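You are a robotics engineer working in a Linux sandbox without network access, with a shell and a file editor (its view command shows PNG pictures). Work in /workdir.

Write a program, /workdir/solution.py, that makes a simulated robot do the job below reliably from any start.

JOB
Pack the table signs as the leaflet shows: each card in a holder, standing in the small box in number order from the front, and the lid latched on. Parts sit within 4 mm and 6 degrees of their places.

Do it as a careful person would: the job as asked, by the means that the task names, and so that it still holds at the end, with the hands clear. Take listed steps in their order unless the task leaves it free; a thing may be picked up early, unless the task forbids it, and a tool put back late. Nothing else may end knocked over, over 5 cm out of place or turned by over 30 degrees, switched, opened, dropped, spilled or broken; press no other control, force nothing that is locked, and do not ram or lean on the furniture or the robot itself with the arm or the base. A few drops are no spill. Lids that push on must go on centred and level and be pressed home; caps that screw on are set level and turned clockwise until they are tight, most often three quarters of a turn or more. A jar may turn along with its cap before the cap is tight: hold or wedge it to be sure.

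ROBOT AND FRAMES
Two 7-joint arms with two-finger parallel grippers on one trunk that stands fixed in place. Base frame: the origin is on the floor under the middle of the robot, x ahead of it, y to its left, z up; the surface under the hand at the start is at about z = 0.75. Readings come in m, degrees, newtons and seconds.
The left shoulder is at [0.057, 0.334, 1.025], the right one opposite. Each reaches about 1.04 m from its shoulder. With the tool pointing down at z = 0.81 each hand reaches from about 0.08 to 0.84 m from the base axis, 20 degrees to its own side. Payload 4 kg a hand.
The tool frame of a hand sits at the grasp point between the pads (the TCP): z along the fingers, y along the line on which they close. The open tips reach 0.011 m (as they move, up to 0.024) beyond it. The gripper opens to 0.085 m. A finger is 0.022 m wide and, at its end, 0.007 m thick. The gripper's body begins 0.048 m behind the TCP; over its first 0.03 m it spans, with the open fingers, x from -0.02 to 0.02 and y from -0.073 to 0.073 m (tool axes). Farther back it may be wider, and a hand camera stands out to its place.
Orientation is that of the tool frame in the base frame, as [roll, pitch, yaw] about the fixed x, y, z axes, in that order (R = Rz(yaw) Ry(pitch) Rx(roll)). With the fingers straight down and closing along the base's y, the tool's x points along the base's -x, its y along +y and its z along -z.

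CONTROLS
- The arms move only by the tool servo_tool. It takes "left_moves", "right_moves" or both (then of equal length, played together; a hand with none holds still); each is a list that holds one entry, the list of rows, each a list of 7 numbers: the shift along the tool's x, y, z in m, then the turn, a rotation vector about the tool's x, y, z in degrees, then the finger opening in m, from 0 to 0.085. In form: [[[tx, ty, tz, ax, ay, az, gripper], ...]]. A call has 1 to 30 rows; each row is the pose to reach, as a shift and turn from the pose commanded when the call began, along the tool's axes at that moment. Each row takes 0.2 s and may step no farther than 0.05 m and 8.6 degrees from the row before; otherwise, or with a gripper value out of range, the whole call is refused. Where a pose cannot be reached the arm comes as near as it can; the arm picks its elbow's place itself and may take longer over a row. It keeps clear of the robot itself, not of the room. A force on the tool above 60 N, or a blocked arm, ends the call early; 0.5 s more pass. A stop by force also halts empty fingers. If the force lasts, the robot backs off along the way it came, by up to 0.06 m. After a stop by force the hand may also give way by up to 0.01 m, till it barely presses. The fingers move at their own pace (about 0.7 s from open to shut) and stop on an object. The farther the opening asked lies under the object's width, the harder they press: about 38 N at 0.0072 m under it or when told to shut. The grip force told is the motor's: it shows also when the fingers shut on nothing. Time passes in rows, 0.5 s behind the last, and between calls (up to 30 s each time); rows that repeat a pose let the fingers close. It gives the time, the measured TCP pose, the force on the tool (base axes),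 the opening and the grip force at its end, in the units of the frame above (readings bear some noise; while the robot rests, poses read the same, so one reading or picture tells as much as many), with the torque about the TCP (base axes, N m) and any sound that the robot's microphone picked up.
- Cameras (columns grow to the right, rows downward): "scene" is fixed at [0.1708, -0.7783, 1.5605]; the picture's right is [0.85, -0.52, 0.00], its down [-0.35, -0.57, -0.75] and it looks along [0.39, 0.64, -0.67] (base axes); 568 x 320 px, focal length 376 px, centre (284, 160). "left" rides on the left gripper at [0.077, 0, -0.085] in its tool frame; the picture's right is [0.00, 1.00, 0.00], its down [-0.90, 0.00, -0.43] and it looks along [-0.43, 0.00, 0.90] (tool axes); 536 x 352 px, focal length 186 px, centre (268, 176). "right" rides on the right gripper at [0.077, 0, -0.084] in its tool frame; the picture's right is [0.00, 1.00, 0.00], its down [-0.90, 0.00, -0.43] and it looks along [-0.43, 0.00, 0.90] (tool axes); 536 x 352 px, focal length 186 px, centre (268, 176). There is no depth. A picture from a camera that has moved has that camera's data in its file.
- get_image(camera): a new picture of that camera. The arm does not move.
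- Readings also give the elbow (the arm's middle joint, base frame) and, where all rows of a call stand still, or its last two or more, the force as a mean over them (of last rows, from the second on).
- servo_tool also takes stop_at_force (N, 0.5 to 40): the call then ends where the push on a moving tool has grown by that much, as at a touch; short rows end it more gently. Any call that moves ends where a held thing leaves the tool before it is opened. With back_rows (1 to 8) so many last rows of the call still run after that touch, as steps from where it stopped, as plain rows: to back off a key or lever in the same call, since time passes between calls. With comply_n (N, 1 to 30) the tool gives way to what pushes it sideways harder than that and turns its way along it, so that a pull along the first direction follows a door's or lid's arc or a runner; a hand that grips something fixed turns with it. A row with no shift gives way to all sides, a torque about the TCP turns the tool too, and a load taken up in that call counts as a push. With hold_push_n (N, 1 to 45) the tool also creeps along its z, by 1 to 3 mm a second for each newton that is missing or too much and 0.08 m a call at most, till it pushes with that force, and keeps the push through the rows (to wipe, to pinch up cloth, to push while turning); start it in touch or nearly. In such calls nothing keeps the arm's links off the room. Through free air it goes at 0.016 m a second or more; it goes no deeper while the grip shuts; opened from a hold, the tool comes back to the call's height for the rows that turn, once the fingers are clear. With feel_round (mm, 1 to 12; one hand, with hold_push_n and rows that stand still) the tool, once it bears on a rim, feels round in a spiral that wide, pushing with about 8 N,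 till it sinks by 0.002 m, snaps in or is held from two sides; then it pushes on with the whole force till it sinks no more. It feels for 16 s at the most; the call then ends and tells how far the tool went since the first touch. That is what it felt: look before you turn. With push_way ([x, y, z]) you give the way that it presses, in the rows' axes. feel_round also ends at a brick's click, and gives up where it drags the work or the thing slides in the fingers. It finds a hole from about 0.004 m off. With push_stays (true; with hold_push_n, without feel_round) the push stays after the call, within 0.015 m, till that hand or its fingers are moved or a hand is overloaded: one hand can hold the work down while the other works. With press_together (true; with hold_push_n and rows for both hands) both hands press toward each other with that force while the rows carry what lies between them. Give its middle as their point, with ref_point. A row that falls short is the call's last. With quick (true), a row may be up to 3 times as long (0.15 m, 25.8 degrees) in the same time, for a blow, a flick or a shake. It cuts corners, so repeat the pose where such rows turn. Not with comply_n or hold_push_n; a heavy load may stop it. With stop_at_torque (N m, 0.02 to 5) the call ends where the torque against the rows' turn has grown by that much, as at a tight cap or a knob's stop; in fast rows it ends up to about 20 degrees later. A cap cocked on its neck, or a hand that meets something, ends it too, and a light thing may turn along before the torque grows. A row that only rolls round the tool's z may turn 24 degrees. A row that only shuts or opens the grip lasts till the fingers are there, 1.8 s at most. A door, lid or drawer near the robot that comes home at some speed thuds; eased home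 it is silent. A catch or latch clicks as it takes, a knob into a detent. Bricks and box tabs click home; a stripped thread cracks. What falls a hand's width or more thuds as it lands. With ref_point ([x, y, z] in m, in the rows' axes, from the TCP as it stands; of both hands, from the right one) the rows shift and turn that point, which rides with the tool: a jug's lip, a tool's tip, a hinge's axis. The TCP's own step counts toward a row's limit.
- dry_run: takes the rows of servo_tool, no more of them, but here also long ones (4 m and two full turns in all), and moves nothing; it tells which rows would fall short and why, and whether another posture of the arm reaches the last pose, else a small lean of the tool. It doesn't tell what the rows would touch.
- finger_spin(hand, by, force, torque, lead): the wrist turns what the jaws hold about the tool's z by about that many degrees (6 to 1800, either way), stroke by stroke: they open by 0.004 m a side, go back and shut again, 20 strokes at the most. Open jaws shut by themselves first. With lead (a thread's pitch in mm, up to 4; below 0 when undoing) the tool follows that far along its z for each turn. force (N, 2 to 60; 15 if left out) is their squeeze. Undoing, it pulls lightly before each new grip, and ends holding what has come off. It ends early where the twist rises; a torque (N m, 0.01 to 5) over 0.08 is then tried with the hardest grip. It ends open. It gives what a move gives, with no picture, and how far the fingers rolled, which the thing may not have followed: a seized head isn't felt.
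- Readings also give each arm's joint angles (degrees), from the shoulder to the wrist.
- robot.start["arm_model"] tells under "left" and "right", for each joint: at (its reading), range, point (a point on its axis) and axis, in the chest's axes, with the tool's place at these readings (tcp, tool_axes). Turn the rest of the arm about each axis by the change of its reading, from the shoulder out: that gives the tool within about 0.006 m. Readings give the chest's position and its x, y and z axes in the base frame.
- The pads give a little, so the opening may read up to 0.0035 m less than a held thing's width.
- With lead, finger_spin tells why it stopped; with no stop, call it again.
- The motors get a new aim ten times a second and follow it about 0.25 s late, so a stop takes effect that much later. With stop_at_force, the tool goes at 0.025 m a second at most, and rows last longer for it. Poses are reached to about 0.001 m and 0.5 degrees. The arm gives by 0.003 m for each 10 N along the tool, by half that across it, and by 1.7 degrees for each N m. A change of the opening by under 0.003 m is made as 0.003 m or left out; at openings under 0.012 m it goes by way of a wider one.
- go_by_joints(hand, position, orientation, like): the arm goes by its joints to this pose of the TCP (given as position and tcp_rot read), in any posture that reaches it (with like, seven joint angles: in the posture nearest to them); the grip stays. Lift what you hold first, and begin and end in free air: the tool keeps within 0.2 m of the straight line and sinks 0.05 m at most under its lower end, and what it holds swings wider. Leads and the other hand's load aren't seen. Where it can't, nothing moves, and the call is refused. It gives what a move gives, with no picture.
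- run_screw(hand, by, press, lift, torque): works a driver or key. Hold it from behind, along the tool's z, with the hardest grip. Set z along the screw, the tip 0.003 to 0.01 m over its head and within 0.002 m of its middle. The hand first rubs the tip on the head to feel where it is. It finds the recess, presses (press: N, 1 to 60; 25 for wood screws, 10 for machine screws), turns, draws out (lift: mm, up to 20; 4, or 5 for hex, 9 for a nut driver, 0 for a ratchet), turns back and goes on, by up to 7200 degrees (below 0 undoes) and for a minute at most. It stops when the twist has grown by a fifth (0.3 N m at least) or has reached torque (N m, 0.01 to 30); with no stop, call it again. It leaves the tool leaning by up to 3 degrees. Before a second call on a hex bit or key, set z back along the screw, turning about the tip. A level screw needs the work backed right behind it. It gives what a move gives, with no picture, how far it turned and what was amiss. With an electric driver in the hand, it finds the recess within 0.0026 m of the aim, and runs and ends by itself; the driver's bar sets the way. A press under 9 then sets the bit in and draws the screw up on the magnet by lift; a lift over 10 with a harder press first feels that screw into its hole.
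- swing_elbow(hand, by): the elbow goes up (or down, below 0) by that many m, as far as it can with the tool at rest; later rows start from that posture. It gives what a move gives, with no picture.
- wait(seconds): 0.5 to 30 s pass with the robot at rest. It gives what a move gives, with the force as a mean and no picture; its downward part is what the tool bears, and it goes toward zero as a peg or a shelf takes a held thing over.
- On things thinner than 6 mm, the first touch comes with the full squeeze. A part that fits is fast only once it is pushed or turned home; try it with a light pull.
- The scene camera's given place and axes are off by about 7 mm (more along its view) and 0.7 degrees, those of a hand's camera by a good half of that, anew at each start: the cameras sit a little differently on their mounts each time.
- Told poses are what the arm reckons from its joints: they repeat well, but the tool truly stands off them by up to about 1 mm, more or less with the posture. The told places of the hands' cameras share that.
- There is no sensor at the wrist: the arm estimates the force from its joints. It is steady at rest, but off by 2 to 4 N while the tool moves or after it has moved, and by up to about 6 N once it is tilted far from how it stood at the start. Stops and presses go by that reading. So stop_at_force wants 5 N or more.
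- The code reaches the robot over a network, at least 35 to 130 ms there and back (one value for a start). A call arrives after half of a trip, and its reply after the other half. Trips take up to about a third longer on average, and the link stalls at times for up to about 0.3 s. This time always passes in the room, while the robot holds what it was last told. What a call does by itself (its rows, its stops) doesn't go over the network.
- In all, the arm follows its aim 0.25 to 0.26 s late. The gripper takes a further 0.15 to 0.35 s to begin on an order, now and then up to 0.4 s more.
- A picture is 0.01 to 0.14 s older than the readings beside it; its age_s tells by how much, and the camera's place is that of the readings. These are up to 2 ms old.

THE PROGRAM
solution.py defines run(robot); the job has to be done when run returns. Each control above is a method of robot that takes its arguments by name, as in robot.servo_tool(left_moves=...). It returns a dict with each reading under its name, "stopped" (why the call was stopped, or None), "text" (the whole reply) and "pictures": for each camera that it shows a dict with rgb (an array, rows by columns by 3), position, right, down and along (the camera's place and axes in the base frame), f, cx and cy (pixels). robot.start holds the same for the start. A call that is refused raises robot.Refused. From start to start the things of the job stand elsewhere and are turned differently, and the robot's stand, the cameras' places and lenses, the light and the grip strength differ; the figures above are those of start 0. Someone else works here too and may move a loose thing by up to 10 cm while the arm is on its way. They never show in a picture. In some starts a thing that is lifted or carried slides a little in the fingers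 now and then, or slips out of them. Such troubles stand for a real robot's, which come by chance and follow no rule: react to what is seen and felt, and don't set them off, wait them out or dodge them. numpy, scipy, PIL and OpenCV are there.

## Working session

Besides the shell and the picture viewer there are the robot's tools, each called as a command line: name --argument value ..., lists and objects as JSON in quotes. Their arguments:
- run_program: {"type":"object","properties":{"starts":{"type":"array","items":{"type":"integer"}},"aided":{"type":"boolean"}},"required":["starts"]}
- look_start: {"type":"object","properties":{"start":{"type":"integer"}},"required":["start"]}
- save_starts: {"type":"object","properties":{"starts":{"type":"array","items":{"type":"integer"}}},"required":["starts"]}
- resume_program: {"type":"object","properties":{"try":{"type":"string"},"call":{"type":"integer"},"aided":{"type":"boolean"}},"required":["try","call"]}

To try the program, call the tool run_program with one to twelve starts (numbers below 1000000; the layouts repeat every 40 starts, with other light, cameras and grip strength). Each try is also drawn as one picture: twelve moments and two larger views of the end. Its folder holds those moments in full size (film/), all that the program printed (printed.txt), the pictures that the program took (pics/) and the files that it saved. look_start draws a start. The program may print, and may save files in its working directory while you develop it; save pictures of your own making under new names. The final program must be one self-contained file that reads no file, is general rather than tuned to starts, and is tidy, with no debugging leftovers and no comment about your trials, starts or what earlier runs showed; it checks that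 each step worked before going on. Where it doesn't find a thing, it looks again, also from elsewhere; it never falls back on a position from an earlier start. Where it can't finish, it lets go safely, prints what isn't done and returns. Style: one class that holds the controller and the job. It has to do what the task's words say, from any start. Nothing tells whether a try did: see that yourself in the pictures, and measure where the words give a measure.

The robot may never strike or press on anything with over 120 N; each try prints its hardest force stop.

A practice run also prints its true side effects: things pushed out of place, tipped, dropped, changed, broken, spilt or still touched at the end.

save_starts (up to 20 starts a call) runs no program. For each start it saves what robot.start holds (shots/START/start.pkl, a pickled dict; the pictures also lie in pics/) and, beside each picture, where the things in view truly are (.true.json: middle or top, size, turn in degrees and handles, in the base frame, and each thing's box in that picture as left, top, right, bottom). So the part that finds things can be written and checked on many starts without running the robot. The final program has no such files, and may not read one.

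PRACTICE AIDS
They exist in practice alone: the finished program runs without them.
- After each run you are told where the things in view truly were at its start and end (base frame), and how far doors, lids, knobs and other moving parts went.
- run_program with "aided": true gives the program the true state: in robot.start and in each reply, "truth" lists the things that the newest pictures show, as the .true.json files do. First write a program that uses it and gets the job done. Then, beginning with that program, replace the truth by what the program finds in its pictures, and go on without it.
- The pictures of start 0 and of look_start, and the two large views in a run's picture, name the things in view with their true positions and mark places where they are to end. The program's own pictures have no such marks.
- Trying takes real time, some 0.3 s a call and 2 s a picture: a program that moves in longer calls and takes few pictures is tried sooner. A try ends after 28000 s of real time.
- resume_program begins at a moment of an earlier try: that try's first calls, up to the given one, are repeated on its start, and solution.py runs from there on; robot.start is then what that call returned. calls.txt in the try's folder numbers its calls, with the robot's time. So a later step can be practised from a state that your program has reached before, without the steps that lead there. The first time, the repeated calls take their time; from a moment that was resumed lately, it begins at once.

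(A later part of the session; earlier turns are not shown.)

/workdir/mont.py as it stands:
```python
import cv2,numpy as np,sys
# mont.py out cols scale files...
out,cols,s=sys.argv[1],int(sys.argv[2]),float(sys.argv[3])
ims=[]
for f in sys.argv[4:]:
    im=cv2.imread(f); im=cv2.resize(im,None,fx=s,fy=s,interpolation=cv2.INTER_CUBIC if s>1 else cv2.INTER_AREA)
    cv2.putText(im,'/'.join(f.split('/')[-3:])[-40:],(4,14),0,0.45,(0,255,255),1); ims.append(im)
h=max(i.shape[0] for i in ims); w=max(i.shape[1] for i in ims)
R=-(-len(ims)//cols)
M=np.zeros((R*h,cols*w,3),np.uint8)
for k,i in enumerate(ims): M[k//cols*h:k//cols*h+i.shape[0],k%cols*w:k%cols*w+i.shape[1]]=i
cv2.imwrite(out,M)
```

run_program --starts '[1,2,4,5,6,7]' --aided true

```text
start 1: the program ran to its end; ended at 448 s after 213 calls; force stops 0; side effects: none; picture: runs/051_start1/film.png
truly, at the start (base frame, m): small clear box middle [0.675, -0.17, 0.797], turned -94.0 degrees; lid with the black handle middle [0.662, -0.463, 0.769], turned 3.0 degrees; acrylic sign holder middle [0.552, 0.058, 0.781], turned -83.0 degrees; red table card middle [0.621, 0.24, 0.791], turned 7.0 degrees; acrylic sign holder middle [0.623, 0.065, 0.781], turned -93.0 degrees; yellow table card middle [0.629, 0.18, 0.791], turned 7.0 degrees; acrylic sign holder middle [0.698, 0.048, 0.781], turned -97.0 degrees; green table card middle [0.617, 0.27, 0.791], turned 7.0 degrees; acrylic sign holder middle [0.846, -0.012, 0.781], turned -95.0 degrees; blue table card middle [0.626, 0.206, 0.791], turned 7.0 degrees; card rack middle [0.623, 0.223, 0.76], turned 7.0 degrees; marker pack middle [0.615, 0.335, 0.759], turned -3.0 degrees; right latch of the small box middle [0.667, -0.284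, 0.81], turned to 158.0 degrees (shut 0.0, open 158.0); left latch of the small box middle [0.683, -0.057, 0.81], turned to 158.0 degrees (shut 0.0, open 158.0)
truly, at the end (base frame, m): small clear box middle [0.675, -0.17, 0.797], turned -94.0 degrees; lid with the black handle middle [0.662, -0.463, 0.769], turned 3.0 degrees; acrylic sign holder middle [0.613, -0.166, 0.785], turned -94.0 degrees; red table card middle [0.621, 0.24, 0.791], turned 7.0 degrees; acrylic sign holder middle [0.696, -0.172, 0.785], turned -95.0 degrees; yellow table card middle [0.629, 0.18, 0.791], turned 7.0 degrees; acrylic sign holder middle [0.737, -0.174, 0.785], turned -93.0 degrees; green table card middle [0.617, 0.27, 0.791], turned 7.0 degrees; acrylic sign holder middle [0.654, -0.168, 0.785], turned -94.0 degrees; blue table card middle [0.626, 0.206, 0.791], turned 7.0 degrees; brown kit box left front ear middle [0.567, 0.491, 0.751], turned to -0.0 degrees (shut 90.0, open 0.0); brown kit box left side middle [0.567, 0.613, 0.751], turned to 0.0 degrees (shut 90.0, open 0.0); marker pack middle [0.615, 0.335, 0.759], turned -3.0 degrees; brown kit box front wall middle [0.69, 0.49, 0.751], turned to -0.0 degrees (shut 90.0, open 0.0); brown kit box wall top middle [0.69, 0.46, 0.751], turned to -0.0 degrees (shut 90.0, open 0.0); brown kit box inner wall middle [0.69, 0.431, 0.751], turned to -0.0 degrees (shut 90.0, open 0.0)
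truly, parts that move: right latch of the small box turns from 0 (shut) to 158 (open) degrees: 158 at the start, 157.9 to 158 on the way, 157.9 at the end; left latch of the small box turns from 0 (shut) to 158 (open) degrees: 158 at the start, 158 to 158 on the way, 158 at the end; brown kit box left front ear turns from 90 (shut) to 0 (open) degrees: -0 at the start, -0 to -0 on the way, -0 at the end; brown kit box left side turns from 90 (shut) to 0 (open) degrees: 0 at the start, 0 to 0 on the way, 0 at the end; brown kit box inner wall turns from 90 (shut) to 0 (open) degrees: -0 at the start, -0 to -0 on the way, -0 at the end; brown kit box wall top turns from 90 (shut) to 0 (open) degrees: -0 at the start, -0 to -0 on the way, -0 at the end; brown kit box front wall turns from 90 (shut) to 0 (open) degrees: -0 at the start, -0 to -0 on the way, -0 at the end
  thud release call 25
DROP blue [-32.  228.5 130.9] call 28 []
Trouble: dropped.
  (call 28, picture 9)
Trouble: the holder has been moved.
  (call 46, picture 17)
DROP red [-68.6 158.2 128.6] call 94 [([-46.0, 153.0, 76.0], 51, -2)]
Trouble: dropped.
  (call 94, picture 31)
DROP yellow [-20.3   0.9  71.9] call 142 [([-45.0, 153.0, 77.0], 51, -1)]
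Trouble: dropped.
  (call 142, picture 45)
  pick_up [-44.7 152.   75.7] [ 2.4 49.1 86.4] call 155 picture 51
    by left [646.6  10.  959.7  -2.8 -48.8 -96.3] gap 7.2 call 162
  (call 173, picture 54)
  thud release call 196
DROP green [ 20.2  -0.6 106.7] call 199 []
Trouble: dropped.
  (call 199, picture 63)
The signs are packed and the lid is latched.
t 448.3 calls 213 pictures 69

start 2: the program ran to its end; ended at 703 s after 230 calls; force stops 0; side effects: none; picture: runs/051_start2/film.png
truly, at the start (base frame, m): small clear box middle [0.561, -0.097, 0.797], turned -107.0 degrees; lid with the black handle middle [0.553, -0.414, 0.769], turned -50.0 degrees; acrylic sign holder middle [0.447, 0.132, 0.781], turned -84.0 degrees; red table card middle [0.511, 0.315, 0.791], turned 5.0 degrees; acrylic sign holder middle [0.53, 0.139, 0.781], turned -89.0 degrees; yellow table card middle [0.516, 0.256, 0.791], turned 5.0 degrees; acrylic sign holder middle [0.606, 0.132, 0.781], turned -86.0 degrees; green table card middle [0.508, 0.345, 0.791], turned 5.0 degrees; acrylic sign holder middle [0.752, 0.118, 0.781], turned -86.0 degrees; blue table card middle [0.514, 0.282, 0.791], turned 5.0 degrees; card rack middle [0.512, 0.299, 0.76], turned 5.0 degrees; right latch of the small box middle [0.528, -0.205, 0.81], turned to 158.0 degrees (shut 0.0, open 158.0); marker pack middle [0.515, 0.435, 0.759], turned -3.0 degrees; left latch of the small box middle [0.595, 0.012, 0.81], turned to 158.0 degrees (shut 0.0, open 158.0); red timer middle [0.665, 0.435, 0.759], turned -95.0 degrees; brown kit box inner wall middle [0.59, 0.531, 0.751], turned to -0.0 degrees (shut 90.0, open 0.0)
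truly, at the end (base frame, m): small clear box middle [0.429, -0.114, 0.797], turned -93.0 degrees; lid with the black handle middle [0.553, -0.414, 0.769], turned -50.0 degrees; acrylic sign holder middle [0.371, -0.11, 0.79], turned -92.0 degrees; red table card middle [0.511, 0.315, 0.791], turned 5.0 degrees; acrylic sign holder middle [0.504, 0.072, 0.761], turned -86.0 degrees; yellow table card middle [0.516, 0.256, 0.791], turned 5.0 degrees; acrylic sign holder middle [0.424, -0.112, 0.766], turned -93.0 degrees; green table card middle [0.508, 0.345, 0.791], turned 5.0 degrees; acrylic sign holder middle [0.752, 0.118, 0.781], turned -86.0 degrees; blue table card middle [0.514, 0.282, 0.791], turned 5.0 degrees; marker pack middle [0.515, 0.435, 0.759], turned -3.0 degrees; brown kit box left front ear middle [0.467, 0.591, 0.751], turned to -0.0 degrees (shut 90.0, open 0.0); brown kit box inner wall middle [0.59, 0.531, 0.751], turned to -0.0 degrees (shut 90.0, open 0.0); brown kit box front wall middle [0.59, 0.59, 0.751], turned to -0.0 degrees (shut 90.0, open 0.0); card rack middle [0.512, 0.299, 0.76], turned 5.0 degrees; right latch of the small box middle [0.423, -0.227, 0.81], turned to 158.0 degrees (shut 0.0, open 158.0)
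truly, parts that move: right latch of the small box turns from 0 (shut) to 158 (open) degrees: 158 at the start, 157.8 to 158 on the way, 158 at the end; left latch of the small box turns from 0 (shut) to 158 (open) degrees: 158 at the start, 157.7 to 158 on the way, 158 at the end; brown kit box inner wall turns from 90 (shut) to 0 (open) degrees: -0 at the start, -0 to -0 on the way, -0 at the end; brown kit box left front ear turns from 90 (shut) to 0 (open) degrees: -0 at the start, -0 to -0 on the way, -0 at the end; brown kit box wall top turns from 90 (shut) to 0 (open) degrees: -0 at the start, -0 to -0 on the way, -0 at the end; brown kit box front wall turns from 90 (shut) to 0 (open) degrees: -0 at the start, -0 to -0 on the way, -0 at the end
DROP blue [-64.4 166.7 130.1] call 28 [([-42.0, 166.0, 76.0], 63, 11)]
Trouble: dropped.
  (call 28, picture 9)
Trouble: the box is not where it was seen.
  (call 52, picture 18)
  thud release call 82
DROP red [-62.    0.4 109.5] call 85 [([-62.0, 1.0, 39.0], 17, -1), ([-34.0, 184.0, 11.0], 104, 5)]
Trouble: dropped.
  (call 85, picture 28)
  pick_up [-62.3   1.3  38.9] [-18.4  -0.6  88.4] call 98 picture 34
Trouble: something is in the way of the left hand.
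  (call 104, picture 35)
  pick_up [-62.   -5.   38.8] [-18.1  -6.8  86.3] call 118 picture 41
Trouble: something is in the way of the left hand.
  (call 124, picture 42)
  pick_up [-61.8   0.6  39.2] [-18.5  -0.8  87.8] call 138 picture 48
Trouble: stopped in row 4 (left hand): the held thing left the tool; the commanded pose is now the measured one.
  (call 144, picture 49)
  pick_up [-62.6  10.7  43.9] [-17.2  14.1  89.3] call 158 picture 55
Trouble: the left hand did not get a proper grip.
  (call 166, picture 56)
  pick_up [-57.9  -1.2  39.6] [-22.5  -0.9  92.1] call 180 picture 62
Trouble: stopped in row 3 (left hand): the held thing left the tool; the commanded pose is now the measured one.
  (call 186, picture 63)
  pick_up [-59.5  -0.8  39.3] [-21.    0.3  92. ] call 200 picture 69
Trouble: stopped in row 3 (left hand): the held thing left the tool; the commanded pose is now the measured one.
  (call 206, picture 70)
  MISS survey left [-1.2  0.2 -3.2  0.1  0.8 -0. ] [ 505.  350. 1060.   -0.  -22.   -0.] [-45.   6. -45. 104.   5.  49.  -2.] call 209
  pick_up [-56.8  -0.6  40.6] [-25.1   0.2  89.7] call 221 picture 76
Trouble: something is in the way of the left hand.
Not done: the holder for the red card is not in its bay, nor is what comes after that.
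  MISS park left [-3.3  1.4 -0.9  0.1  0.2 -0.2] [ 440.  490. 1010.   -0.  -10.  -30.] [-42.  13. -14. 100.  -6.  62.  60.] call 230
t 702.6 calls 230 pictures 77

start 4: the program ran to its end; ended at 534 s after 219 calls; force stops 0; side effects: sign holder is still touched; picture: runs/051_start4/film.png
truly, at the start (base frame, m): small clear box middle [0.528, -0.19, 0.797], turned -93.0 degrees; lid with the black handle middle [0.487, -0.474, 0.769], turned -114.0 degrees; acrylic sign holder middle [0.424, 0.063, 0.781], turned -80.0 degrees; red table card middle [0.566, 0.236, 0.791], turned -10.0 degrees; acrylic sign holder middle [0.491, 0.057, 0.781], turned -89.0 degrees; yellow table card middle [0.556, 0.177, 0.791], turned -10.0 degrees; acrylic sign holder middle [0.561, 0.037, 0.781], turned -94.0 degrees; green table card middle [0.572, 0.266, 0.791], turned -10.0 degrees; acrylic sign holder middle [0.683, 0.02, 0.781], turned -91.0 degrees; blue table card middle [0.56, 0.203, 0.791], turned -10.0 degrees; right latch of the small box middle [0.522, -0.304, 0.81], turned to 158.0 degrees (shut 0.0, open 158.0); left latch of the small box middle [0.533, -0.077, 0.81], turned to 158.0 degrees (shut 0.0, open 158.0); card rack middle [0.563, 0.219, 0.76], turned -10.0 degrees; marker pack middle [0.465, 0.335, 0.759], turned -3.0 degrees; red timer middle [0.615, 0.335, 0.759], turned -95.0 degrees; brown kit box inner wall middle [0.54, 0.431, 0.751], turned to -0.0 degrees (shut 90.0, open 0.0)
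truly, at the end (base frame, m): small clear box middle [0.528, -0.191, 0.797], turned -93.0 degrees; lid with the black handle middle [0.487, -0.474, 0.769], turned -114.0 degrees; acrylic sign holder middle [0.405, 0.544, 0.985], turned -30.0 degrees; red table card middle [0.566, 0.236, 0.791], turned -10.0 degrees; acrylic sign holder middle [0.479, 0.04, 0.781], turned -87.0 degrees; yellow table card middle [0.556, 0.177, 0.791], turned -10.0 degrees; acrylic sign holder middle [0.589, -0.193, 0.785], turned -92.0 degrees; green table card middle [0.572, 0.266, 0.791], turned -10.0 degrees; acrylic sign holder middle [0.466, -0.188, 0.785], turned -92.0 degrees; blue table card middle [0.56, 0.203, 0.791], turned -10.0 degrees; brown kit box left front ear middle [0.417, 0.491, 0.751], turned to -0.0 degrees (shut 90.0, open 0.0); brown kit box front wall middle [0.54, 0.49, 0.751], turned to -0.0 degrees (shut 90.0, open 0.0); brown kit box wall top middle [0.54, 0.46, 0.751], turned to -0.0 degrees (shut 90.0, open 0.0); brown kit box inner wall middle [0.54, 0.431, 0.751], turned to -0.0 degrees (shut 90.0, open 0.0); right latch of the small box middle [0.522, -0.304, 0.81], turned to 157.9 degrees (shut 0.0, open 158.0); brown kit box left side middle [0.417, 0.613, 0.751], turned to 0.0 degrees (shut 90.0, open 0.0)
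truly, parts that move: right latch of the small box turns from 0 (shut) to 158 (open) degrees: 158 at the start, 157.9 to 158 on the way, 157.9 at the end; left latch of the small box turns from 0 (shut) to 158 (open) degrees: 158 at the start, 157.9 to 158 on the way, 157.9 at the end; brown kit box inner wall turns from 90 (shut) to 0 (open) degrees: -0 at the start, -0 to -0 on the way, -0 at the end; brown kit box left front ear turns from 90 (shut) to 0 (open) degrees: -0 at the start, -0 to -0 on the way, -0 at the end; brown kit box wall top turns from 90 (shut) to 0 (open) degrees: -0 at the start, -0 to -0 on the way, -0 at the end; brown kit box front wall turns from 90 (shut) to 0 (open) degrees: -0 at the start, -0 to -0 on the way, -0 at the end; brown kit box left side turns from 90 (shut) to 0 (open) degrees: 0 at the start, 0 to 0 on the way, 0 at the end
DROP blue [ 23.4  82.9 128. ] call 28 [([109.0, 140.0, 73.0], 90, 50)]
Trouble: dropped.
  (call 28, picture 9)
  thud release call 71
DROP red [-42.1 245.5 101.6] call 74 [([13.0, 251.0, 10.0], 104, 1), ([110.0, 139.0, 73.0], 90, 50)]
Trouble: dropped.
  (call 74, picture 23)
  pick_up [ 13.7 251.2   9.4] [100.2  -0.2  89. ] call 107 picture 34
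Trouble: the right hand did not get a proper grip.
  (call 114, picture 35)
  pick_up [ 94.4 183.7  15.4] [100.3  -1.1  69.2] call 128 picture 41
    by right [609.   -2.6 906.5  11.   -2.2  69.3] gap 4.3 call 134
  (call 145, picture 44)
  pick_up [-39.  233.4  17.1] [ 79.5 -17.5 -87.8] call 158 picture 50
    by left [534.7   7.1 913.3  -9.9 -15.6 -89.1] gap 4.9 call 165
  MISS put_aside left [ -2.6  28.8 -11.2  -4.6  -0.7  -2.6] [445.2  42.4 806.7 -60.   -0.2  87.5] [  37.   64.  -43.  133.  -61. -102.  -81.] call 169
  high touch put_aside 68.4 call 170
Trouble: something lies where the holder was to stand.
  (call 170, picture 51)
  MISS survey left [ 5.   1.  -1.4  0.3 -0.9  0. ] [ 500.  400. 1045.   -0.  -35.  -60.] [-78.  44. -87.  94.  17.  63.  56.] call 173
Trouble: there is no room to put the holder down.
  (call 182, picture 55)
Trouble: there is no room to put the holder down.
  (call 191, picture 59)
Trouble: there is no room to put the holder down.
  (call 200, picture 63)
Trouble: there is no room to put the holder down.
  (call 209, picture 67)
Trouble: there is no room to put the holder down.
Not done: the holder for the yellow card is not in its bay, nor is what comes after that.
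t 534.1 calls 219 pictures 71

start 5: the program ran to its end; ended at 273 s after 141 calls; force stops 0; side effects: sign holder was dropped, not set down; sign holder was dropped, not set down; sign holder was dropped, not set down; picture: runs/051_start5/film.png
truly, at the start (base frame, m): small clear box middle [0.559, -0.038, 0.797], turned -91.0 degrees; lid with the black handle middle [0.591, -0.34, 0.769], turned 91.0 degrees; acrylic sign holder middle [0.467, 0.173, 0.781], turned -90.0 degrees; red table card middle [0.638, 0.368, 0.791], turned 9.0 degrees; acrylic sign holder middle [0.535, 0.173, 0.781], turned -95.0 degrees; yellow table card middle [0.648, 0.309, 0.791], turned 9.0 degrees; acrylic sign holder middle [0.614, 0.183, 0.781], turned -88.0 degrees; green table card middle [0.633, 0.398, 0.791], turned 9.0 degrees; acrylic sign holder middle [0.766, 0.141, 0.781], turned -106.0 degrees; blue table card middle [0.644, 0.335, 0.791], turned 9.0 degrees; right latch of the small box middle [0.558, -0.151, 0.81], turned to 158.0 degrees (shut 0.0, open 158.0); left latch of the small box middle [0.56, 0.076, 0.81], turned to 158.0 degrees (shut 0.0, open 158.0); marker pack middle [0.515, 0.485, 0.759], turned -3.0 degrees; card rack middle [0.641, 0.351, 0.76], turned 9.0 degrees; red timer middle [0.665, 0.485, 0.759], turned -95.0 degrees; table sign leaflet middle [0.804, -0.231, 0.895], turned -92.0 degrees
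truly, at the end (base frame, m): small clear box middle [0.558, -0.038, 0.797], turned -91.0 degrees; lid with the black handle middle [0.591, -0.34, 0.769], turned 91.0 degrees; acrylic sign holder middle [0.538, -0.037, 0.785], turned -91.0 degrees; red table card middle [0.638, 0.368, 0.791], turned 9.0 degrees; acrylic sign holder middle [0.619, -0.038, 0.785], turned -91.0 degrees; yellow table card middle [0.648, 0.309, 0.791], turned 9.0 degrees; acrylic sign holder middle [0.497, -0.037, 0.785], turned -91.0 degrees; green table card middle [0.633, 0.398, 0.791], turned 9.0 degrees; acrylic sign holder middle [0.579, -0.039, 0.785], turned -90.0 degrees; blue table card middle [0.644, 0.335, 0.791], turned 9.0 degrees; marker pack middle [0.515, 0.485, 0.759], turned -3.0 degrees; brown kit box left front ear middle [0.467, 0.641, 0.751], turned to -0.0 degrees (shut 90.0, open 0.0); brown kit box inner wall middle [0.59, 0.581, 0.751], turned to -0.0 degrees (shut 90.0, open 0.0); brown kit box wall top middle [0.59, 0.61, 0.751], turned to -0.0 degrees (shut 90.0, open 0.0); brown kit box front wall middle [0.59, 0.64, 0.751], turned to -0.0 degrees (shut 90.0, open 0.0); red timer middle [0.665, 0.485, 0.759], turned -95.0 degrees
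truly, parts that move: right latch of the small box turns from 0 (shut) to 158 (open) degrees: 158 at the start, 157.9 to 158 on the way, 157.9 at the end; left latch of the small box turns from 0 (shut) to 158 (open) degrees: 158 at the start, 157.7 to 158 on the way, 157.7 at the end; brown kit box left front ear turns from 90 (shut) to 0 (open) degrees: -0 at the start, -0 to -0 on the way, -0 at the end; brown kit box inner wall turns from 90 (shut) to 0 (open) degrees: -0 at the start, -0 to -0 on the way, -0 at the end; brown kit box wall top turns from 90 (shut) to 0 (open) degrees: -0 at the start, -0 to -0 on the way, -0 at the end; brown kit box front wall turns from 90 (shut) to 0 (open) degrees: -0 at the start, -0 to -0 on the way, -0 at the end
DROP blue [61.8  0.5 93.4] call 28 []
Trouble: dropped.
  (call 28, picture 9)
  thud release call 51
DROP red [-31.8 237.1 102.9] call 54 []
Trouble: dropped.
  (call 54, picture 18)
  thud release call 97
DROP yellow [-19.9  -0.1 115.3] call 100 []
Trouble: dropped.
  (call 100, picture 32)
DROP green [ 23.4   9.9 124.6] call 127 []
Trouble: dropped.
  (call 127, picture 41)
The signs are packed and the lid is latched.
t 273.2 calls 141 pictures 47

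start 6: the program ran to its end; ended at 683 s after 320 calls; force stops 0; side effects: none; picture: runs/051_start6/film.png
truly, at the start (base frame, m): small clear box middle [0.572, -0.183, 0.797], turned -90.0 degrees; lid with the black handle middle [0.565, -0.449, 0.769], turned -176.0 degrees; acrylic sign holder middle [0.457, 0.04, 0.781], turned -92.0 degrees; red table card middle [0.704, 0.222, 0.791], turned 16.0 degrees; acrylic sign holder middle [0.538, 0.054, 0.781], turned -83.0 degrees; yellow table card middle [0.721, 0.164, 0.791], turned 16.0 degrees; acrylic sign holder middle [0.623, 0.039, 0.781], turned -85.0 degrees; green table card middle [0.696, 0.251, 0.791], turned 16.0 degrees; acrylic sign holder middle [0.81, -0.001, 0.781], turned -64.0 degrees; blue table card middle [0.714, 0.19, 0.791], turned 16.0 degrees; brown kit box left side middle [0.467, 0.613, 0.751], turned to 0.0 degrees (shut 90.0, open 0.0); brown kit box left back ear middle [0.467, 0.736, 0.751], turned to 0.0 degrees (shut 90.0, open 0.0); brown kit box left front ear middle [0.467, 0.491, 0.751], turned to -0.0 degrees (shut 90.0, open 0.0); brown kit box middle [0.59, 0.613, 0.751], turned 0.0 degrees; right latch of the small box middle [0.572, -0.297, 0.81], turned to 158.0 degrees (shut 0.0, open 158.0); brown kit box back wall middle [0.59, 0.736, 0.751], turned to -0.0 degrees (shut 90.0, open 0.0)
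truly, at the end (base frame, m): small clear box middle [0.552, -0.279, 0.797], turned -66.0 degrees; lid with the black handle middle [0.576, -0.489, 0.769], turned -172.0 degrees; acrylic sign holder middle [0.496, -0.305, 0.785], turned -65.0 degrees; red table card middle [0.704, 0.222, 0.791], turned 16.0 degrees; acrylic sign holder middle [0.608, -0.253, 0.785], turned -66.0 degrees; yellow table card middle [0.721, 0.164, 0.791], turned 16.0 degrees; acrylic sign holder middle [0.57, -0.272, 0.785], turned -65.0 degrees; green table card middle [0.696, 0.251, 0.791], turned 16.0 degrees; acrylic sign holder middle [0.533, -0.287, 0.785], turned -66.0 degrees; blue table card middle [0.714, 0.19, 0.791], turned 16.0 degrees; brown kit box left front ear middle [0.467, 0.491, 0.751], turned to -0.0 degrees (shut 90.0, open 0.0); right latch of the small box middle [0.599, -0.382, 0.81], turned to 157.9 degrees (shut 0.0, open 158.0); brown kit box left side middle [0.467, 0.613, 0.751], turned to 0.0 degrees (shut 90.0, open 0.0); brown kit box front wall middle [0.59, 0.49, 0.751], turned to -0.0 degrees (shut 90.0, open 0.0); brown kit box wall top middle [0.59, 0.46, 0.751], turned to -0.0 degrees (shut 90.0, open 0.0); marker pack middle [0.515, 0.335, 0.759], turned -3.0 degrees
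truly, parts that move: brown kit box left side turns from 90 (shut) to 0 (open) degrees: 0 at the start, 0 to 0 on the way, 0 at the end; brown kit box left back ear turns from 90 (shut) to 0 (open) degrees: 0 at the start, 0 to 0 on the way, 0 at the end; brown kit box left front ear turns from 90 (shut) to 0 (open) degrees: -0 at the start, -0 to -0 on the way, -0 at the end; right latch of the small box turns from 0 (shut) to 158 (open) degrees: 158 at the start, 157.8 to 158 on the way, 157.9 at the end; brown kit box back wall turns from 90 (shut) to 0 (open) degrees: -0 at the start, -0 to -0 on the way, -0 at the end; left latch of the small box turns from 0 (shut) to 158 (open) degrees: 158 at the start, 157.8 to 158 on the way, 157.8 at the end; brown kit box inner wall turns from 90 (shut) to 0 (open) degrees: -0 at the start, -0 to -0 on the way, -0 at the end; brown kit box wall top turns from 90 (shut) to 0 (open) degrees: -0 at the start, -0 to -0 on the way, -0 at the end
DROP blue [ 45.9  36.  127.9] call 28 [([63.0, 21.0, 78.0], 45, 3)]
Trouble: dropped.
  (call 28, picture 9)
  pick_up [60.2 23.4 78.6] [  1.9 -44.2  91.1] call 41 picture 15
    by right [ 634.4 -164.2  984.9   -1.3  -44.5   92.9] gap 7.2 call 47
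  (call 57, picture 18)
DROP red [-58.3  48.5 127.6] call 103 [([-70.0, 28.0, 84.0], 56, 5)]
Trouble: dropped.
  (call 103, picture 32)
  MISS enter_bay right [ 4.1 -0.7 -5.7 -0.5 -0.4 -0.3] [ 524.  -183.4  940.7   10.1   -0.1   89.5] [ -8.  44. -47.  74.  26.  82.  52.] call 127
Trouble: the box is not where it was seen.
  (call 128, picture 41)
  MISS survey right [-5.7  4.7  5.2  0.2 -0.1  0.4] [ 570. -330. 1050.   -0.  -30.   20.] [-45.  16. -45. 101.  -1.  39.  24.] call 130
  MISS enter_bay right [-1.  -0.2 -6.6 -0.1  0.5  0.2] [ 505.5 -298.7  940.7   10.1   -0.1  114.3] [-25.  43. -57.  83.  34.  83.  80.] call 140
  MISS put_aside right [ 1.7 -2.6  7.8  0.1 -0.3 -0.5] [545.3 -53.5 844.6   0.1  -0.1 114.2] [  6.  55. -49.  78.  43.  66.  55.] call 143
  high touch put_aside 18.3 call 144
  (call 152, picture 48)
  pick_up [-55.1  10.6  77.5] [ -0.5 -39.1 106.3] call 165 picture 54
    by right [ 497.1 -300.8  979.6   -2.1  -37.9  106.3] gap 7.2 call 171
  (call 181, picture 57)
  thud release call 224
DROP yellow [ 86.8 207.4 102.9] call 227 [([147.0, 206.0, 11.0], 104, 1)]
Trouble: dropped.
  (call 227, picture 71)
  pick_up [147.8 206.7  10.9] [ 99.5  -0.1 116.1] call 261 picture 82
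    by left [578.8 -40.3 901.7  -8.4  -0.1 -64.3] gap 4.4 call 268
  (call 280, picture 85)
DROP green [ 26.   19.  124.9] call 306 []
Trouble: dropped.
  (call 306, picture 94)
The signs are packed and the lid is latched.
t 682.5 calls 320 pictures 100

start 7: the program ran to its end; ended at 640 s after 275 calls; force stops 0; side effects: none; picture: runs/051_start7/film.png
truly, at the start (base frame, m): small clear box middle [0.609, -0.194, 0.797], turned -81.0 degrees; lid with the black handle middle [0.636, -0.47, 0.769], turned -72.0 degrees; acrylic sign holder middle [0.516, 0.04, 0.781], turned -84.0 degrees; red table card middle [0.663, 0.236, 0.791], turned -7.0 degrees; acrylic sign holder middle [0.598, 0.029, 0.781], turned -88.0 degrees; yellow table card middle [0.656, 0.176, 0.791], turned -7.0 degrees; acrylic sign holder middle [0.68, 0.047, 0.781], turned -86.0 degrees; green table card middle [0.667, 0.265, 0.791], turned -7.0 degrees; acrylic sign holder middle [0.824, -0.002, 0.781], turned -88.0 degrees; blue table card middle [0.659, 0.202, 0.791], turned -7.0 degrees; left latch of the small box middle [0.59, -0.082, 0.81], turned to 158.0 degrees (shut 0.0, open 158.0); right latch of the small box middle [0.627, -0.306, 0.81], turned to 158.0 degrees (shut 0.0, open 158.0); marker pack middle [0.565, 0.335, 0.759], turned -3.0 degrees; card rack middle [0.661, 0.219, 0.76], turned -7.0 degrees
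truly, at the end (base frame, m): small clear box middle [0.609, -0.194, 0.797], turned -81.0 degrees; lid with the black handle middle [0.636, -0.47, 0.769], turned -72.0 degrees; acrylic sign holder middle [0.549, -0.205, 0.785], turned -81.0 degrees; red table card middle [0.663, 0.236, 0.791], turned -7.0 degrees; acrylic sign holder middle [0.68, -0.059, 0.781], turned -18.0 degrees; yellow table card middle [0.656, 0.176, 0.791], turned -7.0 degrees; acrylic sign holder middle [0.67, -0.185, 0.785], turned -81.0 degrees; green table card middle [0.667, 0.265, 0.791], turned -7.0 degrees; acrylic sign holder middle [0.589, -0.199, 0.785], turned -81.0 degrees; blue table card middle [0.659, 0.202, 0.791], turned -7.0 degrees; brown kit box left front ear middle [0.517, 0.491, 0.751], turned to -0.0 degrees (shut 90.0, open 0.0); brown kit box left side middle [0.517, 0.613, 0.751], turned to 0.0 degrees (shut 90.0, open 0.0); marker pack middle [0.565, 0.335, 0.759], turned -3.0 degrees; brown kit box front wall middle [0.64, 0.49, 0.751], turned to -0.0 degrees (shut 90.0, open 0.0); brown kit box wall top middle [0.64, 0.46, 0.751], turned to -0.0 degrees (shut 90.0, open 0.0); right latch of the small box middle [0.627, -0.306, 0.81], turned to 157.9 degrees (shut 0.0, open 158.0)
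truly, parts that move: left latch of the small box turns from 0 (shut) to 158 (open) degrees: 158 at the start, 157.9 to 158 on the way, 157.9 at the end; right latch of the small box turns from 0 (shut) to 158 (open) degrees: 158 at the start, 157.9 to 158 on the way, 157.9 at the end; brown kit box left front ear turns from 90 (shut) to 0 (open) degrees: -0 at the start, -0 to -0 on the way, -0 at the end; brown kit box left side turns from 90 (shut) to 0 (open) degrees: 0 at the start, 0 to 0 on the way, 0 at the end; brown kit box inner wall turns from 90 (shut) to 0 (open) degrees: -0 at the start, -0 to -0 on the way, -0 at the end; brown kit box wall top turns from 90 (shut) to 0 (open) degrees: -0 at the start, -0 to -0 on the way, -0 at the end; brown kit box front wall turns from 90 (shut) to 0 (open) degrees: -0 at the start, -0 to -0 on the way, -0 at the end
DROP blue [ 46.4  68.5 128.1] call 28 [([51.0, 38.0, 90.0], 51, -36)]
Trouble: dropped.
  (call 28, picture 9)
  pick_up [49.9 38.  90.3] [  4.7 -51.   62.7] call 41 picture 15
    by right [ 645.1 -175.1  972.5    5.1  -50.4   65.6] gap 7.3 call 47
Trouble: the right hand lost what it held.
  (call 48, picture 16)
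  thud release call 91
DROP red [-61.8  -0.4 110. ] call 94 []
Trouble: dropped.
  (call 94, picture 30)
DROP yellow [ 27.   38.4 124.9] call 121 [([17.0, 11.0, 79.0], 44, -3)]
Trouble: dropped.
  (call 121, picture 39)
  pick_up [17.  11.7 79. ] [-20.7 -39.7  96.8] call 134 picture 45
    by right [ 616.2 -203.2  966.   -14.1  -40.3   87.9] gap 7.3 call 140
  (call 150, picture 48)
Trouble: no holder is to be seen that a hand can get at.
  (call 183, picture 59)
Trouble: no holder is to be seen that a hand can get at.
  (call 196, picture 65)
Trouble: no holder is to be seen that a hand can get at.
  (call 209, picture 71)
Trouble: no holder is to be seen that a hand can get at.
  (call 222, picture 77)
Trouble: no holder is to be seen that a hand can get at.
  (call 235, picture 83)
Trouble: no holder is to be seen that a hand can get at.
  (call 248, picture 89)
Trouble: no holder is to be seen that a hand can get at.
  (call 261, picture 95)
Trouble: no holder is to be seen that a hand can get at.
Not done: the holder for the green card is not in its bay, nor is what comes after that.
t 639.9 calls 275 pictures 101
```

```bash
cd /workdir; sed -n 1,60p runs/051_start2/log.txt | cut -c1-170; python mont.py v/a.png 3 1 runs/051_start2/v_0{09,14,15,16,17,18,34,35,49}_*.png; python mont.py v/b.png 3 1 runs/051_start7/v_0{14,15,16,17,19,58,59,60,62}_*.png
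```

```text
SURVEY call 2 t 15.3 picture 1
  4 survey        EDGE      bright q 1.13 step [-49.6   0.    0.    0.    0.    0. ]
  6 bay_filled    BOX       pale   q 0.85 step [ 0.  0.  0.  0.  0. -0.] err [-0.4  0.5  0. ] yaw 0.1 tilt 0
  6 bay_filled    HOLDER    pale   q 0.16 step [-4.  -4.   0.   0.   0.  -0.6] err [-235.2  -49.9    4. ] yaw -21.5 tilt 0
  7 lift_holder   HOLDER    pale   q 0.87 step [0.1 0.  0.  0.  0.  0. ] err [0.5 1.1 0. ] yaw -0.2 tilt 0
  8 lift_holder   HOLDER    pale   q 0.81 step [ 0.2 -0.5  0.   0.   0.  -0.1] err [0.7 0.6 0. ] yaw -0.3 tilt 0
SURVEY call 28 t 62.1 picture 10
 13 survey        EDGE      bright q 1.06 step [-49.5   0.    0.    0.    0.    0.1]
 15 find_holders  BOX       pale   q 0.86 step [-0.1 -0.  -0.1  0.   0.  -0. ] err [-1.2  0.6 -1.1] yaw 0.6 tilt 0
 15 find_holders  HOLDER    pale   q 0.17 step [-4.  -4.   0.   0.   0.  -0.3] err [-171.4  -65.2  -41.1] yaw -10.6 tilt 63
 15 bay_filled    BOX       pale   q 0.85 step [ 0.  0. -0.  0.  0. -0.] err [-1.2  0.6 -1. ] yaw 0.6 tilt 0
 15 bay_filled    HOLDER    pale   q 0.17 step [-4.  -4.   0.   0.   0.  -0.2] err [-171.4  -65.1  -41. ] yaw -10.6 tilt 63
 16 lift_holder   HOLDER    pale   q 0.83 step [-0.1  0.   0.   0.   0.   0. ] err [1.  0.2 0. ] yaw -0.1 tilt 0
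 17 lift_holder   HOLDER    pale   q 0.65 step [-0.1 -3.   0.   0.   0.   2.1] err [0.1 0.2 0. ] yaw 0.1 tilt 0
 18 enter_bay     BOX       pale   q 0.20 step [-0.2 -0.8  1.9  0.   0.   1.2] err [ 8.3 33.6  1.9] yaw -14.4 tilt 0
SURVEY call 52 t 134.1 picture 19
 22 survey        EDGE      bright q 1.14 step [-50.   0.   0.   0.   0.  -0.]
 23 enter_bay     BOX       pale   q 0.76 step [-0.5  0.1 -0.9  0.   0.  -0.1] err [-1.  -0.3 -0.9] yaw 0.0 tilt 0
 23 enter_bay     HOLDER    pale   q 0.57 step [-0.3 -0.4 -0.2  0.   0.1 -0. ] err [ 0.2 -0.  -0.5] yaw -0.1 tilt 10
    call 65 t 164.6 set_down [] stopped in row 25 (right hand): the force on the tool changed by as mu
    set down [-0.3 -0.8  0.4 -0.3  0.2 -0.2]
 25 bay_filled    BOX       pale   q 0.84 step [-0.  0. -0.  0.  0.  0.] err [-0.8 -0.3 -0. ] yaw -0.1 tilt 0
 25 bay_filled    HOLDER    pale   q 0.59 step [ 0.4 -0.2  0.   0.   0.   0. ] err [ 0.9  0.1 -0. ] yaw -0.0 tilt 0
 25 bay_filled    BOX       pale   q 0.84 step [-0. -0. -0.  0.  0.  0.] err [-0.8 -0.3 -0. ] yaw -0.1 tilt 0
 25 bay_filled    HOLDER    pale   q 0.59 step [ 0.5 -0.2  0.   0.   0.   0. ] err [ 1.   0.1 -0. ] yaw -0.0 tilt 0
 26 lift_holder   HOLDER    pale   q 0.77 step [ 0. -0.  0.  0.  0.  0.] err [0.5 0.9 0. ] yaw 0.1 tilt 0
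 27 lift_holder   HOLDER    pale   q 0.72 step [-0.2 -0.1  0.   0.   0.   0.1] err [0.3 0.7 0. ] yaw 0.2 tilt 0
    call 82 t 188.1 release ['heard: thud'] 
SURVEY call 85 t 193.1 picture 29
 32 survey        EDGE      bright q 1.11 step [-49.7   0.    0.    0.    0.   -0. ]
 34 find_holders  BOX       pale   q 0.86 step [-0.  -0.  -0.2  0.   0.  -0. ] err [-0.5  0.6 -0.2] yaw -0.1 tilt 0
 34 find_holders  HOLDER    pale   q 0.15 step [0.5 4.  0.  0.  0.  0.6] err [-0.7  3.  -4.2] yaw 1.5 tilt 17
 34 find_holders  HOLDER    pale   q 0.60 step [ 0.9 -0.2  0.   0.   0.  -0.1] err [ 1.3  0.8 -0.2] yaw -0.2 tilt 0
 34 bay_filled    BOX       pale   q 0.86 step [ 0.  -0.  -0.2  0.   0.  -0. ] err [-0.5  0.5 -0.2] yaw -0.1 tilt 0
 34 bay_filled    HOLDER    pale   q 0.60 step [ 1.  -0.2  0.   0.   0.  -0.1] err [ 1.3  0.8 -0.2] yaw -0.2 tilt 0
 35 pick_up       HOLDER_OUTLINE pale   q 0.48 step [-0.9  0.7  0.2  2.  -0.1  0.4] err [-0.9 -0.5 -0.1] yaw 0.7 tilt 17
    call 103 t 262.1 approach [] stopped in row 7 (left hand): the force on the tool changed by as much
SURVEY call 104 t 263.5 picture 36
 39 survey        EDGE      bright q 0.81 step [-49.4   0.    0.    0.    0.    0.1]
 41 find_holders  BOX       pale   q 0.86 step [-0.  0. -0.  0.  0. -0.] err [-0.6  0.2 -0. ] yaw 0.3 tilt 0
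 41 find_holders  HOLDER    pale   q 0.16 step [0.4 4.  0.  0.  0.  1.1] err [-0.5  3.  -4. ] yaw 1.4 tilt 17
 41 find_holders  HOLDER    pale   q 0.57 step [ 0.6 -0.3  0.   0.   0.   0.1] err [ 1.   0.8 -0. ] yaw 0.4 tilt 0
 41 bay_filled    BOX       pale   q 0.86 step [ 0. -0. -0.  0.  0. -0.] err [-0.6  0.2 -0. ] yaw 0.3 tilt 0
 41 bay_filled    HOLDER    pale   q 0.17 step [0.8 4.  0.  0.  0.  1.1] err [-0.   3.1 -4. ] yaw 1.4 tilt 17
 41 bay_filled    HOLDER    pale   q 0.58 step [ 0.6 -0.4  0.   0.   0.   0.1] err [ 0.9  0.8 -0. ] yaw 0.4 tilt 0
 42 pick_up       HOLDER_OUTLINE pale   q 0.34 step [-3.4 -3.3 -0.4  1.9 -0.3  1.2] err [-9.4 -4.9  0.1] yaw -0.5 tilt 17
    call 123 t 332.8 approach [] stopped in row 4 (left hand): the force on the tool changed by as much
SURVEY call 124 t 333.8 picture 43
 46 survey        EDGE      bright q 1.13 step [-49.6   0.    0.    0.    0.    0.1]
 48 find_holders  BOX       pale   q 0.83 step [-0.  -0.1 -0.2  0.   0.  -0. ] err [-1.1 -0.1 -0.2] yaw -0.1 tilt 0
 48 find_holders  HOLDER    pale   q 0.18 step [0.6 4.  0.  0.  0.  0.5] err [-0.2  3.5 -4.2] yaw 0.4 tilt 17
 48 find_holders  HOLDER    pale   q 0.59 step [ 0.6 -0.3  0.   0.   0.  -0. ] err [ 0.2  0.3 -0.2] yaw -0.1 tilt 0
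 48 bay_filled    BOX       pale   q 0.83 step [ 0.  -0.1 -0.2  0.   0.   0. ] err [-1.1 -0.2 -0.2] yaw -0.1 tilt 0
 48 bay_filled    HOLDER    pale   q 0.18 step [0.6 4.  0.  0.  0.  0.5] err [-0.2  3.5 -4.2] yaw 0.4 tilt 17
 48 bay_filled    HOLDER    pale   q 0.59 step [ 0.6 -0.4  0.   0.   0.  -0.1] err [ 0.2  0.3 -0.2] yaw -0.2 tilt 0
 49 pick_up       HOLDER_OUTLINE pale   q 0.46 step [-0.2  1.3  0.5  2.  -0.3  0.9] err [-0.7  0.1  0.4] yaw 0.7 tilt 17
    call 143 t 403.6 approach [] stopped in row 7 (left hand): the force on the tool changed by as much
    call 144 t 404.9 approach [] stopped in row 4 (left hand): the held thing left the tool; the comman
SURVEY call 144 t 404.9 picture 50
 53 survey        EDGE      bright q 1.11 step [-49.7   0.    0.    0.    0.    0.1]
```

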